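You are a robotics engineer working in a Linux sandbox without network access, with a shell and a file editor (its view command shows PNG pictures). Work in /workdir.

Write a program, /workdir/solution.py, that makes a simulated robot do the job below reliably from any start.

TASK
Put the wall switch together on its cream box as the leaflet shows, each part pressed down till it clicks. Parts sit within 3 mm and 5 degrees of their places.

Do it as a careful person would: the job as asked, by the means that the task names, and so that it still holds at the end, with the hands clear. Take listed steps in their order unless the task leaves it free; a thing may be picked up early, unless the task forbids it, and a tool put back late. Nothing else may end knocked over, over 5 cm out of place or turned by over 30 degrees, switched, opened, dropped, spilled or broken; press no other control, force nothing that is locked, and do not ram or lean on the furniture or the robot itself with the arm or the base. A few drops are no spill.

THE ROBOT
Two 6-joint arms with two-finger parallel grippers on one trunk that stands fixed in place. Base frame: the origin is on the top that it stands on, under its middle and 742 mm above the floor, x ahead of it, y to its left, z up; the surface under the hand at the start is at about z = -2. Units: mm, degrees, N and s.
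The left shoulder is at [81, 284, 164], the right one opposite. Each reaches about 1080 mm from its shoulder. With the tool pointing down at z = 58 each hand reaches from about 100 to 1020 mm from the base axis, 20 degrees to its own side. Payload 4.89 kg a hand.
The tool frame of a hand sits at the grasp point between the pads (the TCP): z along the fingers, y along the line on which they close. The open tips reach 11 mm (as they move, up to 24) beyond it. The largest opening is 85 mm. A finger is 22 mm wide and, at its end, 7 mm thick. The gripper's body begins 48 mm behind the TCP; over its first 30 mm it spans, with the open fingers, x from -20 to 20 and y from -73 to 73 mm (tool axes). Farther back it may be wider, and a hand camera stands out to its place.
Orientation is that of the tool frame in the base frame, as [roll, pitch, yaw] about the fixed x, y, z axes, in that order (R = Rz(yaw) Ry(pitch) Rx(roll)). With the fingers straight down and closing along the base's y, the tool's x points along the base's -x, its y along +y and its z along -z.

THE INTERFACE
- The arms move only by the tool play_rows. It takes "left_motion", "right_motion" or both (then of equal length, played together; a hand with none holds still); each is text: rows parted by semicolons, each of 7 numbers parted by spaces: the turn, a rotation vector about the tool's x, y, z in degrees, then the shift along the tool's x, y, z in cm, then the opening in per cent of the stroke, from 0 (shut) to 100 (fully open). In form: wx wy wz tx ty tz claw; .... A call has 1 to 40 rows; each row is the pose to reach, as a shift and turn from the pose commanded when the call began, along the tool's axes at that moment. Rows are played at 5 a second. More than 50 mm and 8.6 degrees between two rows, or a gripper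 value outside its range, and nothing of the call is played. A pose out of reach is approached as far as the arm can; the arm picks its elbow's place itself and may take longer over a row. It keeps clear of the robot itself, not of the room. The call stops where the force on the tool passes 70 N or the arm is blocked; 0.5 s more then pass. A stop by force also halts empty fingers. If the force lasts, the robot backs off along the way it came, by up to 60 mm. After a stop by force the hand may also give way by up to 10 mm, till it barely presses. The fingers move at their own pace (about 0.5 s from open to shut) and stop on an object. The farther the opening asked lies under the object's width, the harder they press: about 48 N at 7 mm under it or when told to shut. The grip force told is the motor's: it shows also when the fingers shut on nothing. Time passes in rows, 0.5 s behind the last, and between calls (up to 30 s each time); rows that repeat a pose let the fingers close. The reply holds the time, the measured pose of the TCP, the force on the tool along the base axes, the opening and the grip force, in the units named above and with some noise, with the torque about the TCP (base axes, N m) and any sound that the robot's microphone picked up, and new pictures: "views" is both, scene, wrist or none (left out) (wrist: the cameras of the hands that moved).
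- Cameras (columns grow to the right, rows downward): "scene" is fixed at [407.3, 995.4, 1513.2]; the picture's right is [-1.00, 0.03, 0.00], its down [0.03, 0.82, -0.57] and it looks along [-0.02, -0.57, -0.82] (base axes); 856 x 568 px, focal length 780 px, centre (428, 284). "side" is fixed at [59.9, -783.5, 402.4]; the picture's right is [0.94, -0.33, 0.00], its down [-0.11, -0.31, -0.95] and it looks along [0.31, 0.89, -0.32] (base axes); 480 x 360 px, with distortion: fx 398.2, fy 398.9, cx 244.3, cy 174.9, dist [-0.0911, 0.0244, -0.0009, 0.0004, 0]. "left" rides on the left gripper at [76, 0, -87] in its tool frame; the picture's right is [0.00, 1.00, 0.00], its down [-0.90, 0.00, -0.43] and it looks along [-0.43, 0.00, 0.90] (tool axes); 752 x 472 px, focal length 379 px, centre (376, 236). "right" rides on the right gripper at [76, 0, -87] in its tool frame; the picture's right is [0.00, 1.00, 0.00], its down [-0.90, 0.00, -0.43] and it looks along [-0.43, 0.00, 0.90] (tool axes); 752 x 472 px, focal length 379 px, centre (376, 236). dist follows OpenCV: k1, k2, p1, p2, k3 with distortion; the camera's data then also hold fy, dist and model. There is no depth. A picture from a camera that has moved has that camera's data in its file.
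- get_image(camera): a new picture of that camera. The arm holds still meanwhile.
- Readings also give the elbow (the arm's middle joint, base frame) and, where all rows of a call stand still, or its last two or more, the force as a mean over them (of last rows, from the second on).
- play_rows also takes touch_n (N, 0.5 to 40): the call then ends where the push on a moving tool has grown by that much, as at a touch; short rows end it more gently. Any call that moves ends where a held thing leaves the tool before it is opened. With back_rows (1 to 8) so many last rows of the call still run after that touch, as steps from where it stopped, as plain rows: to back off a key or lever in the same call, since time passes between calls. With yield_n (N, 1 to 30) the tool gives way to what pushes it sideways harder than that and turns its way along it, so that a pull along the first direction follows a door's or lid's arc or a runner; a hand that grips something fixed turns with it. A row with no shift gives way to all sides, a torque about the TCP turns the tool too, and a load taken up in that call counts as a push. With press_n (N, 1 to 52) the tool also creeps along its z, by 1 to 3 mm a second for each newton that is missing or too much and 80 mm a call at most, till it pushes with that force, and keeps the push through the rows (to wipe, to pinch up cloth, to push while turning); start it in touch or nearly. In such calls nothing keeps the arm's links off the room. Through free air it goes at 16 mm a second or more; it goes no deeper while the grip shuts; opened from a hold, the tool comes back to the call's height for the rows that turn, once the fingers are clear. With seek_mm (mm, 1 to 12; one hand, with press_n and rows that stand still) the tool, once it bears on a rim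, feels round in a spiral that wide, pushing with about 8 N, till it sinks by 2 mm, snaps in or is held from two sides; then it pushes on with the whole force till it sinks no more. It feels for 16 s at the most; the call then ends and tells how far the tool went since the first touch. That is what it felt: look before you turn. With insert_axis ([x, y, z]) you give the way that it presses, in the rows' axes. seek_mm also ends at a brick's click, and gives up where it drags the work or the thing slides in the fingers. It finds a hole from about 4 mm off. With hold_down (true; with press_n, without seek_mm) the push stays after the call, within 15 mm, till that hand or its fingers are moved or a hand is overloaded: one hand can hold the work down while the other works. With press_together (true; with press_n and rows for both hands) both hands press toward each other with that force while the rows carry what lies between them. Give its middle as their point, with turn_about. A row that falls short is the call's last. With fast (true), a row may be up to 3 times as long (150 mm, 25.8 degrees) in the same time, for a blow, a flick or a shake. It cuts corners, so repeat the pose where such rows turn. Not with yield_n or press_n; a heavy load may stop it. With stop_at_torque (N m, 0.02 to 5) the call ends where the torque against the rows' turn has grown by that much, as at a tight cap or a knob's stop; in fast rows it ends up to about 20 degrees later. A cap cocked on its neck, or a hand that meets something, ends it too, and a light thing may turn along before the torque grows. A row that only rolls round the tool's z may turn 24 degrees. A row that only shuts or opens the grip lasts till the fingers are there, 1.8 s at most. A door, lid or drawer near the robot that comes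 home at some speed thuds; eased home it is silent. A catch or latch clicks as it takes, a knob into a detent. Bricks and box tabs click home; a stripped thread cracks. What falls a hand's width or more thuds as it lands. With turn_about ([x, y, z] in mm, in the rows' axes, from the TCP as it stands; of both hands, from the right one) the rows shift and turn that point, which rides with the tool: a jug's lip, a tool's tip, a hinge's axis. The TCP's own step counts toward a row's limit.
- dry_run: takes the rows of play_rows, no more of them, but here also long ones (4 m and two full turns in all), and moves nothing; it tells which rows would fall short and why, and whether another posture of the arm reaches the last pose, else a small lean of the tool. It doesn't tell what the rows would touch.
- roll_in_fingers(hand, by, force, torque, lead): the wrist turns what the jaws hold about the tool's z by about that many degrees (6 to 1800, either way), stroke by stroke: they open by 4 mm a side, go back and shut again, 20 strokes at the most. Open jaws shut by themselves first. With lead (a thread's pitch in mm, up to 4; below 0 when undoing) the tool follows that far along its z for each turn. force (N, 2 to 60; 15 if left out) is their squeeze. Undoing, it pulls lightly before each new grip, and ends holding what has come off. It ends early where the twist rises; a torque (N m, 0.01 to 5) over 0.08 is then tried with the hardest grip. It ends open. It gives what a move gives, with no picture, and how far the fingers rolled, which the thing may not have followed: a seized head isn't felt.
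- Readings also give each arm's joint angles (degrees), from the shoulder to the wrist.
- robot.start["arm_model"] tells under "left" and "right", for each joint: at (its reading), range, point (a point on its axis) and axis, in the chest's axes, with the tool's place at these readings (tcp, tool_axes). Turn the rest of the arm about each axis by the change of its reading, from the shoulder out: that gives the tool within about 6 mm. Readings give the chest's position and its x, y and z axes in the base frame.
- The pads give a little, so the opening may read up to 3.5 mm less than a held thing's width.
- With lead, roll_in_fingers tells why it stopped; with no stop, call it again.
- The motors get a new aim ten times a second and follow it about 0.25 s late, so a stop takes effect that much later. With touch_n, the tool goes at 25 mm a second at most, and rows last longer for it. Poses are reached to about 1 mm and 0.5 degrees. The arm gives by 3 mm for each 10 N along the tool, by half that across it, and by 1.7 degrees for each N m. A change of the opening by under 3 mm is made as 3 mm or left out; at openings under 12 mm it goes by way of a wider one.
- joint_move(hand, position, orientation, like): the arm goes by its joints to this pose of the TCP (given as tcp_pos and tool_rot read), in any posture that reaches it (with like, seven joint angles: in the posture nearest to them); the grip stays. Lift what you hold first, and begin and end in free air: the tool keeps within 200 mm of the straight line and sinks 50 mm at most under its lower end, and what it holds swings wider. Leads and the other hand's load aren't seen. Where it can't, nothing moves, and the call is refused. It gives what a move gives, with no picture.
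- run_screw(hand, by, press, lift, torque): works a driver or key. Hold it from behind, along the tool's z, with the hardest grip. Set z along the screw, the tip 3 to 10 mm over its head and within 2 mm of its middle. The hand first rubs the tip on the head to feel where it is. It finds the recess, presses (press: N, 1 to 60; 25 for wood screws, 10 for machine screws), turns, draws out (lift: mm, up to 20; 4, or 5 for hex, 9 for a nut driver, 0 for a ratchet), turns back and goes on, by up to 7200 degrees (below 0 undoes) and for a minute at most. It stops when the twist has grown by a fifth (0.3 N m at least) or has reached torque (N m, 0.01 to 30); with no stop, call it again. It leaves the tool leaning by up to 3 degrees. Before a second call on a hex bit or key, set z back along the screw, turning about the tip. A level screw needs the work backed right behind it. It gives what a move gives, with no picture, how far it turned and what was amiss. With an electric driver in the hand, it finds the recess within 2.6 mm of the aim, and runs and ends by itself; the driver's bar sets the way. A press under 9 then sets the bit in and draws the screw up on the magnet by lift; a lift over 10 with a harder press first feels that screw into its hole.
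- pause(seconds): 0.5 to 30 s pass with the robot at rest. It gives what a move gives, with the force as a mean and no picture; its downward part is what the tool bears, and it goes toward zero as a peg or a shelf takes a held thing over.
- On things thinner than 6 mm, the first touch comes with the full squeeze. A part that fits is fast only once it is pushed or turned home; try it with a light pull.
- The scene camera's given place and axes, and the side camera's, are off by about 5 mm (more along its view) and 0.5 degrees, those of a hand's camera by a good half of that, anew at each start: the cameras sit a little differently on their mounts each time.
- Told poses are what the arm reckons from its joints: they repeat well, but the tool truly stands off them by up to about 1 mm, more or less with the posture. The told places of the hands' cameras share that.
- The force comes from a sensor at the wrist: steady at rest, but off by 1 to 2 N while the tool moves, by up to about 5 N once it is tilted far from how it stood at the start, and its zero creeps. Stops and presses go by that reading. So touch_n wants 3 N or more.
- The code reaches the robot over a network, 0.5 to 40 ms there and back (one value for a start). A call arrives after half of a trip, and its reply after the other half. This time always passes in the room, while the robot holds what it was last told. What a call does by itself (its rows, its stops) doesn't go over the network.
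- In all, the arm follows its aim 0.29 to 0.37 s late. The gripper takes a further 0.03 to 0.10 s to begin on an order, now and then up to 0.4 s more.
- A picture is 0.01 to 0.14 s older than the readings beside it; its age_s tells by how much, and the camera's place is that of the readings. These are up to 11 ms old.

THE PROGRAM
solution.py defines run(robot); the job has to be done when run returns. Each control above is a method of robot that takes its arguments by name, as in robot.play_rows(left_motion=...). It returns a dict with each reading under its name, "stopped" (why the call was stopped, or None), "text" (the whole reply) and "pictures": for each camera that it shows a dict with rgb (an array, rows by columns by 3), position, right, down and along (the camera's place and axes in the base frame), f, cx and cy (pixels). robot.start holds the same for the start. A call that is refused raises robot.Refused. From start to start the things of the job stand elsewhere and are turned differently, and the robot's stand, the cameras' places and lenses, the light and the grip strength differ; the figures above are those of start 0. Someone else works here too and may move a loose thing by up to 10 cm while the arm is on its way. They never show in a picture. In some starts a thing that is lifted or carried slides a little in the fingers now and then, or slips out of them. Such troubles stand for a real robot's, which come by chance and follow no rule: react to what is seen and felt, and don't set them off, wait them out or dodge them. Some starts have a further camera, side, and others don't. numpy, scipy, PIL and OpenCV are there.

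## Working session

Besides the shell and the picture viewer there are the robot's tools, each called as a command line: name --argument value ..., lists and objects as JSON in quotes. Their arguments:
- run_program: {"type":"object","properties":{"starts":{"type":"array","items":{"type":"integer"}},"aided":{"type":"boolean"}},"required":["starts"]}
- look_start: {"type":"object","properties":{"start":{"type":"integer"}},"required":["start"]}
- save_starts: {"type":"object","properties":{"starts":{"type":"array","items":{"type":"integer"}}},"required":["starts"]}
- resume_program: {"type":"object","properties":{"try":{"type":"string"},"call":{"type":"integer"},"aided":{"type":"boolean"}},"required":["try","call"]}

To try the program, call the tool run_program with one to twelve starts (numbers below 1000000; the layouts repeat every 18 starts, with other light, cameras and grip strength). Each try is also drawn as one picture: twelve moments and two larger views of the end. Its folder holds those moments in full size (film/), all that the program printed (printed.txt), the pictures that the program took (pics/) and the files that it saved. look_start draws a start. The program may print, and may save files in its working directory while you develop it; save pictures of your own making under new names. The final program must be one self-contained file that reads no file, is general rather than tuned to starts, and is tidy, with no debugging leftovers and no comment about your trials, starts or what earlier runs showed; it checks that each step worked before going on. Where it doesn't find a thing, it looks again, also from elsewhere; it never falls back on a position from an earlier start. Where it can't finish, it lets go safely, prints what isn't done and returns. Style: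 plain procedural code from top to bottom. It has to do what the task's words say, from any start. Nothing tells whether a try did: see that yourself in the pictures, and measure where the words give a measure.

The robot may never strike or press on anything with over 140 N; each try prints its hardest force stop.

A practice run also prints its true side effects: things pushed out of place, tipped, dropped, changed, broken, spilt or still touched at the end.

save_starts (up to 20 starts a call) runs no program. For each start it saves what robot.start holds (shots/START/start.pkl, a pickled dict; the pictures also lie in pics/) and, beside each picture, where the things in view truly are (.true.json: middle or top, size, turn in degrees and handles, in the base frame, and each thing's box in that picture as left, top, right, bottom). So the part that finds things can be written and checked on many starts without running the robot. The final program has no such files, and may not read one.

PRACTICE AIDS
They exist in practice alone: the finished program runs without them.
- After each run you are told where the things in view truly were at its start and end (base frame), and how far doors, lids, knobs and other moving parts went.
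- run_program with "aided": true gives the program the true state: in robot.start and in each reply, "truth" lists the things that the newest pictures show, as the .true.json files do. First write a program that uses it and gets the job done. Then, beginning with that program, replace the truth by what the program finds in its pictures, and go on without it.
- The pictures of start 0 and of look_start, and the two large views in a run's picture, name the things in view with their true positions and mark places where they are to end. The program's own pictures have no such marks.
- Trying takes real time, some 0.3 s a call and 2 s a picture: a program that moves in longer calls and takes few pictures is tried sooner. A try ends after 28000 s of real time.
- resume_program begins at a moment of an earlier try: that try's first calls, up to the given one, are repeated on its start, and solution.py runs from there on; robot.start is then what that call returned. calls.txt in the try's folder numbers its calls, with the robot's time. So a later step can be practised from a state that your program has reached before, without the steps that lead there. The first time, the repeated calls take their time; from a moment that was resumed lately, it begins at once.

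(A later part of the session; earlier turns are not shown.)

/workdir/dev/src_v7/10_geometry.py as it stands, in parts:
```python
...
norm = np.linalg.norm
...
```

View /workdir/runs/033_start92/film.png

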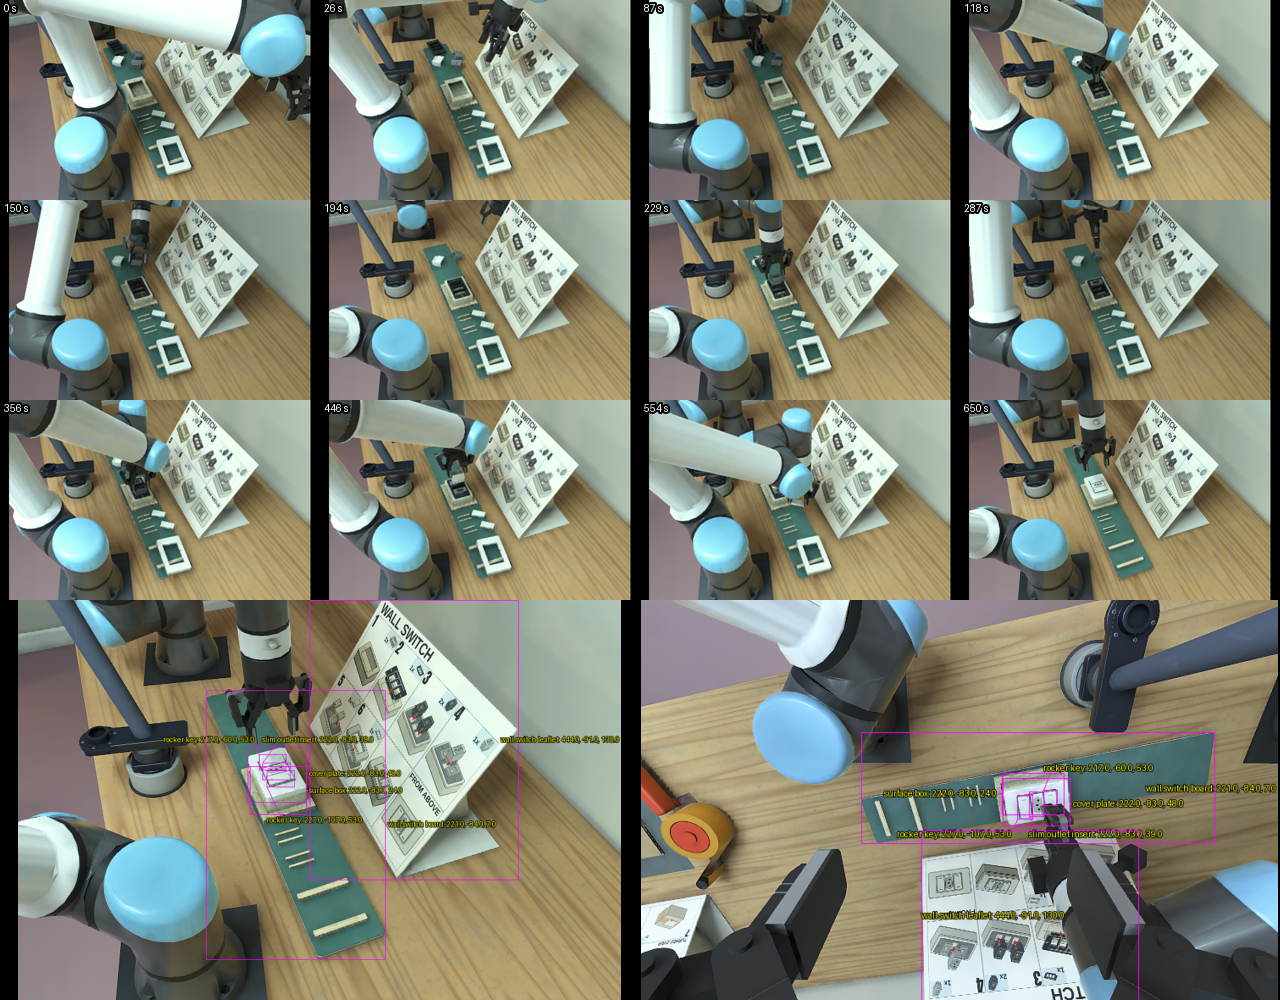

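```bash
cd /workdir && python3 - <<'EOF'
import numpy as np
# box, frame, mech, mech, outlet, rocker, rocker, cover as reported at the end of run 033
D={84:[(227,-48,23,-93),(227,-48,36,-93),(225,-72,35,-93),(228,-24,35,-93),(227,-48,39,-93),(226,-72,53,-93),(228,-24,53,-93),(227,-48,48,-93)],
85:[(236,6,24,-102),(236,6,37,-102),(241,29,36,-102),(231,-18,36,-102),(236,6,40,-102),(241,29,55,-102),(231,-18,54,-102),(236,6,49,-102)],
86:[(220,2,23,-91),(220,2,36,89),(219,-22,35,89),(220,26,35,-91),(220,2,39,-91),(220,26,54,89),(219,-22,53,-92),(220,2,48,-92)],
87:[(251,44,18,-101),(251,44,31,-101),(255,68,30,-101),(246,21,30,-100),(251,44,33,-101),(247,21,48,-101),(255,68,47,79),(251,44,43,79)],
88:[(178,-99,24,-77),(178,-99,37,103),(183,-122,36,103),(172,-75,36,103),(178,-99,40,-77),(172,-75,54,-77),(183,-122,54,-77),(178,-99,49,104)],
89:[(218,-120,25,-77),(218,-120,38,-77),(224,-143,37,-77),(213,-96,37,-77),(218,-120,41,-77),(213,-96,55,-77),(224,-143,55,-77),(218,-120,50,103)],
90:[(246,65,24,-94),(246,65,37,-94),(247,89,36,-94),(244,41,36,-95),(246,65,39,-94),(248,89,54,86),(244,41,53,-94),(246,65,49,-94)],
91:[(230,-29,20,-82),(230,-29,33,-82),(234,-53,32,-82),(227,-5,32,-82),(230,-29,35,-82),(227,-5,50,97),(233,-53,50,97),(230,-29,45,97)],
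92:[(222,-83,24,-78),(222,-83,37,102),(227,-107,36,-78),None,(222,-83,39,-78),(227,-107,53,102),(217,-60,53,-78),(222,-83,48,-78)],
93:[(210,69,24,-100),(210,69,37,-100),(206,46,37,80),(214,93,37,80),(210,69,40,-100),(206,46,55,-100),(215,93,55,-100),(210,69,49,-100)],
94:[(178,50,25,-95),(178,50,38,85),(175,26,38,85),(180,74,38,-95),(178,50,41,-95),(176,26,56,84),(180,74,55,85),(178,50,50,-95)],
95:[(217,29,17,-90),(217,29,30,90),(217,5,29,90),(216,53,29,90),(217,29,32,-90),(217,5,47,-90),(217,53,46,90),(217,29,41,-90)]}
W=[(0,13),(24,13),(24,13),(0,16.5),(24,30),(24,30),(0,25)]
for s,(b,*P) in D.items():
    a=np.radians(b[3]); R=np.array([[np.cos(a),np.sin(a),0],[-np.sin(a),np.cos(a),0],[0,0,1]]); e=[];t=[]
    for k,(p,(x,z)) in enumerate(zip(P,W)):
        if p is None: continue
        d=R@(np.array(p[:3])-b[:3]); e.append(np.linalg.norm([abs(d[0])-x,d[1],d[2]-z])); m=360 if k==3 else 180
        t.append(abs((p[3]-b[3]+m/2)%m-m/2))
    print(s,len(e),'parts, worst %.1f mm %.0f deg'%(max(e),max(t)))
EOF
```

```text
84 7 parts, worst 1.2 mm 0 deg
85 7 parts, worst 1.1 mm 0 deg
86 7 parts, worst 1.2 mm 1 deg
87 7 parts, worst 1.5 mm 1 deg
88 7 parts, worst 1.3 mm 1 deg
89 7 parts, worst 1.2 mm 0 deg
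90 7 parts, worst 1.5 mm 1 deg
91 7 parts, worst 1.5 mm 1 deg
92 6 parts, worst 1.5 mm 0 deg
93 7 parts, worst 1.4 mm 0 deg
94 7 parts, worst 1.0 mm 1 deg
95 7 parts, worst 1.5 mm 0 deg
```

```bash
cd /workdir && python3 - <<'EOF'
import glob,cv2,numpy as np
def tile(ims,c):
    ims=ims+[ims[0]*0]*(-len(ims)%c); return np.vstack([np.hstack(ims[k:k+c]) for k in range(0,len(ims),c)])
def lab(im,t): cv2.putText(im,t,(4,16),0,.55,(0,0,0),3); cv2.putText(im,t,(4,16),0,.55,(0,255,255),1); return im
P=sorted(glob.glob('runs/033_start92/pics/*.png'))[-24:-8]
cv2.imwrite('dev/m1.png',tile([lab(cv2.resize(cv2.imread(p),(440,276),interpolation=cv2.INTER_AREA),p.split('/')[-1]) for p in P],4))
cv2.imwrite('dev/m2.png',tile([lab(cv2.resize(cv2.imread(sorted(glob.glob(d+'/film/*.png'))[-1]),(480,330),interpolation=cv2.INTER_AREA),d[-7:]) for d in sorted(glob.glob('runs/033_*'))],4))
EOF
```

```text
(no output)
```

View /workdir/dev/m1.png

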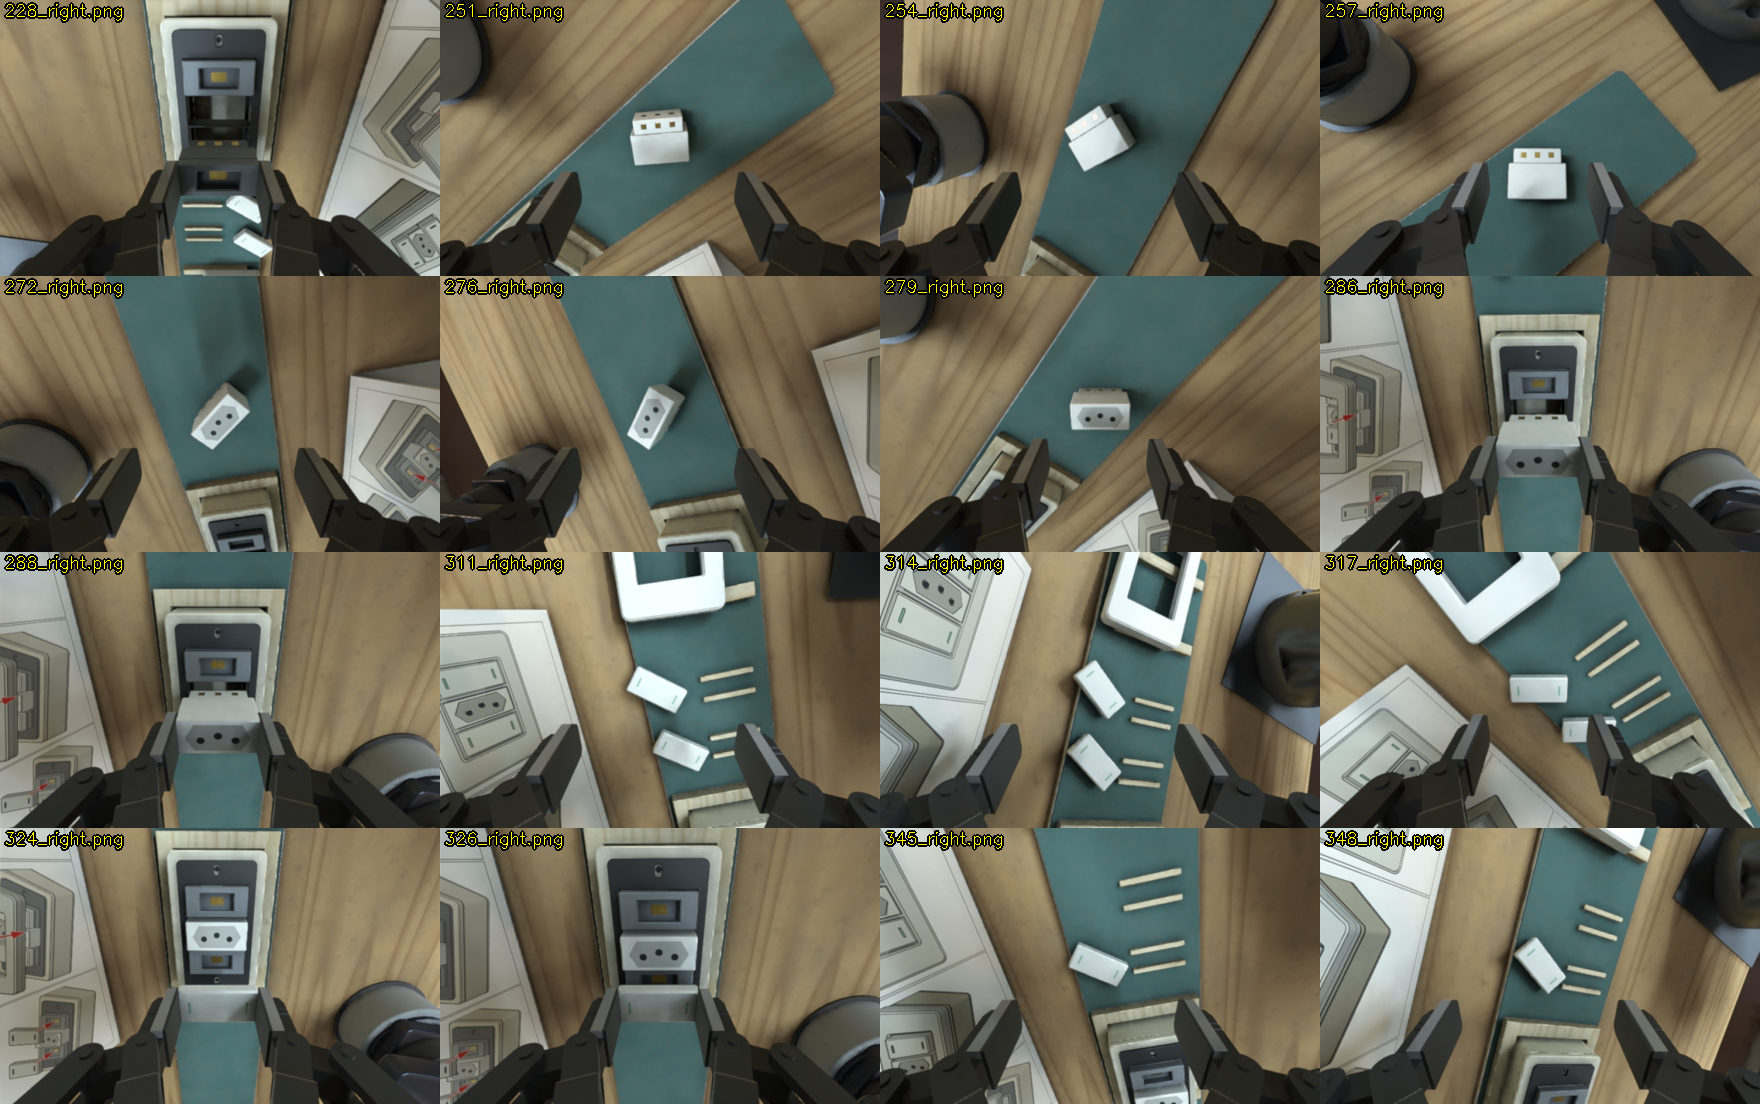

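View /workdir/dev/m2.png

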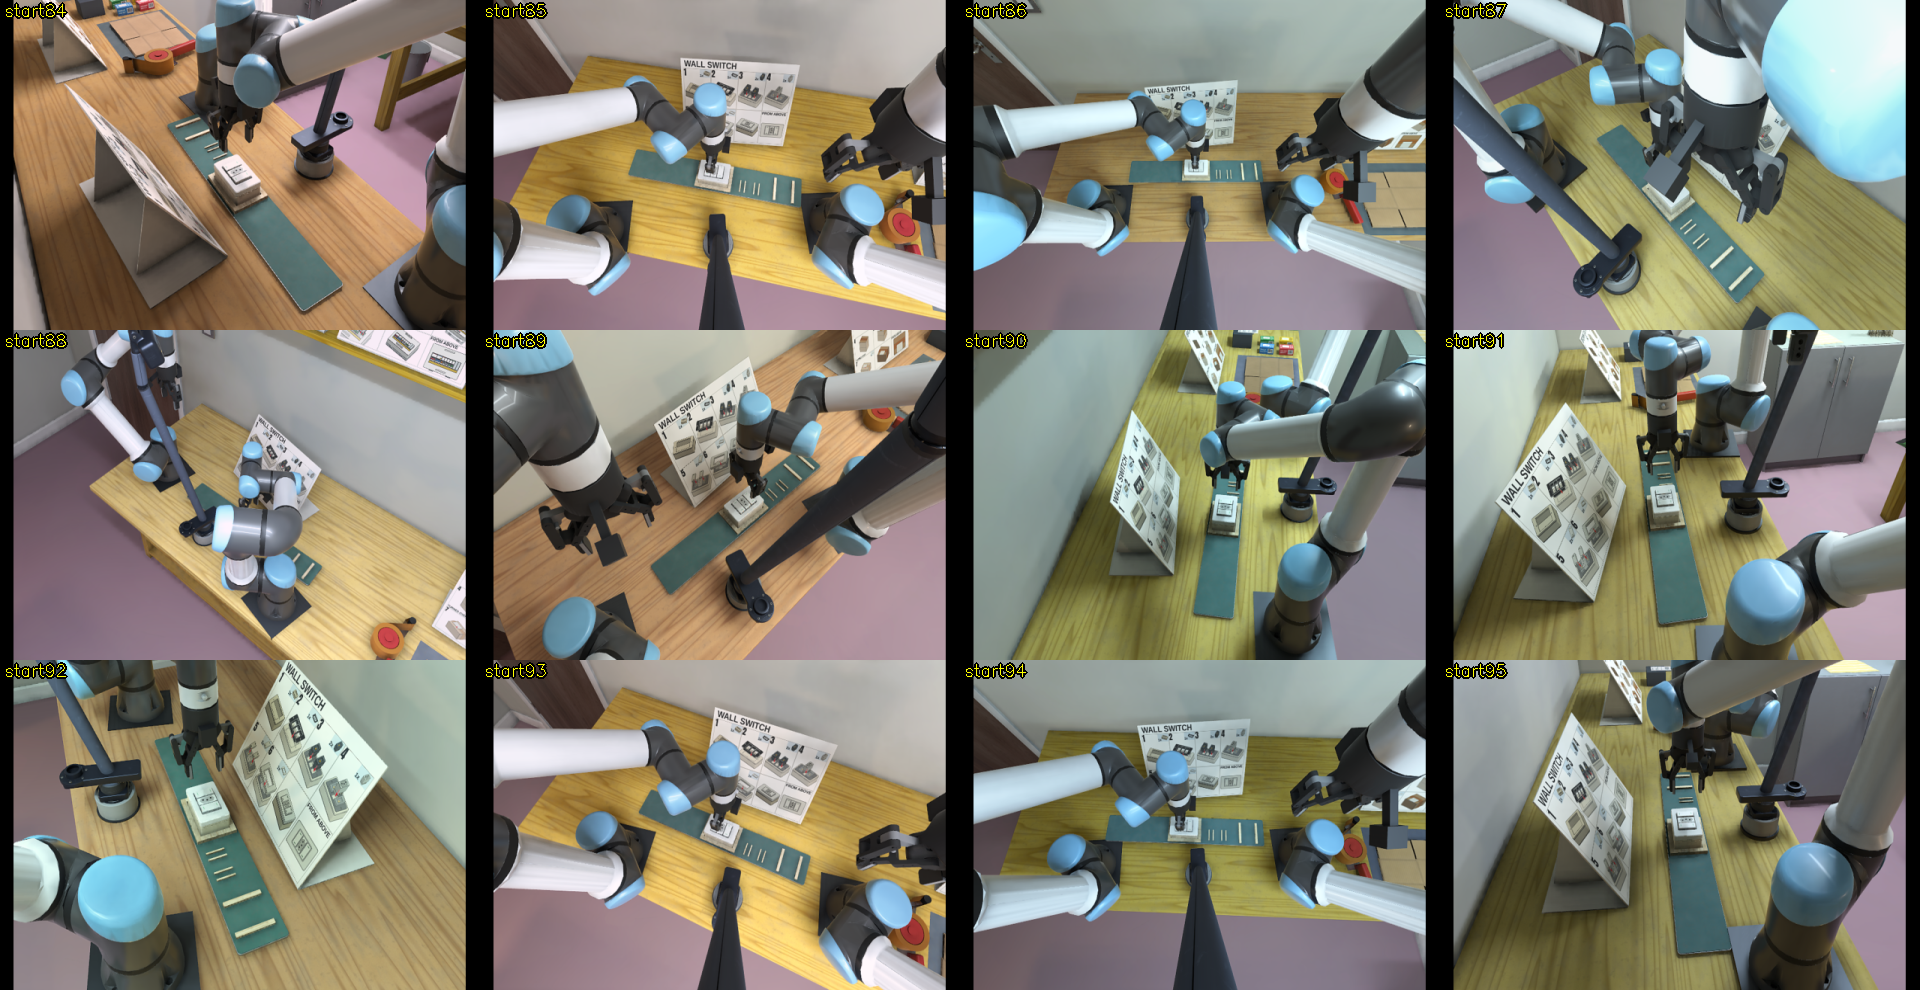

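```bash
cd /workdir && cmp solution.py runs/033_start95/solution.py && echo "solution.py is the file that ran"; awk 'length>120' solution.py | wc -l; grep -c "truth\|pickle\|open(" solution.py; for d in runs/00[1-4]_*; do echo $d $(wc -l < $d/solution.py) lines, truth uses: $(grep -c truth $d/solution.py), calls: $(wc -l < $d/calls.txt); done; tail -25 $(ls -d runs/001_*|head -1)/solution.py
```

```text
solution.py is the file that ran
0
0
runs/002_start0 61 lines, truth uses: 1, calls: 22
runs/003_start0 61 lines, truth uses: 0, calls: 54
runs/004_start0 58 lines, truth uses: 0, calls: 48ls: cannot access 'runs/001_*': No such file or directory
tail: cannot open '/solution.py' for reading: No such file or directory
```

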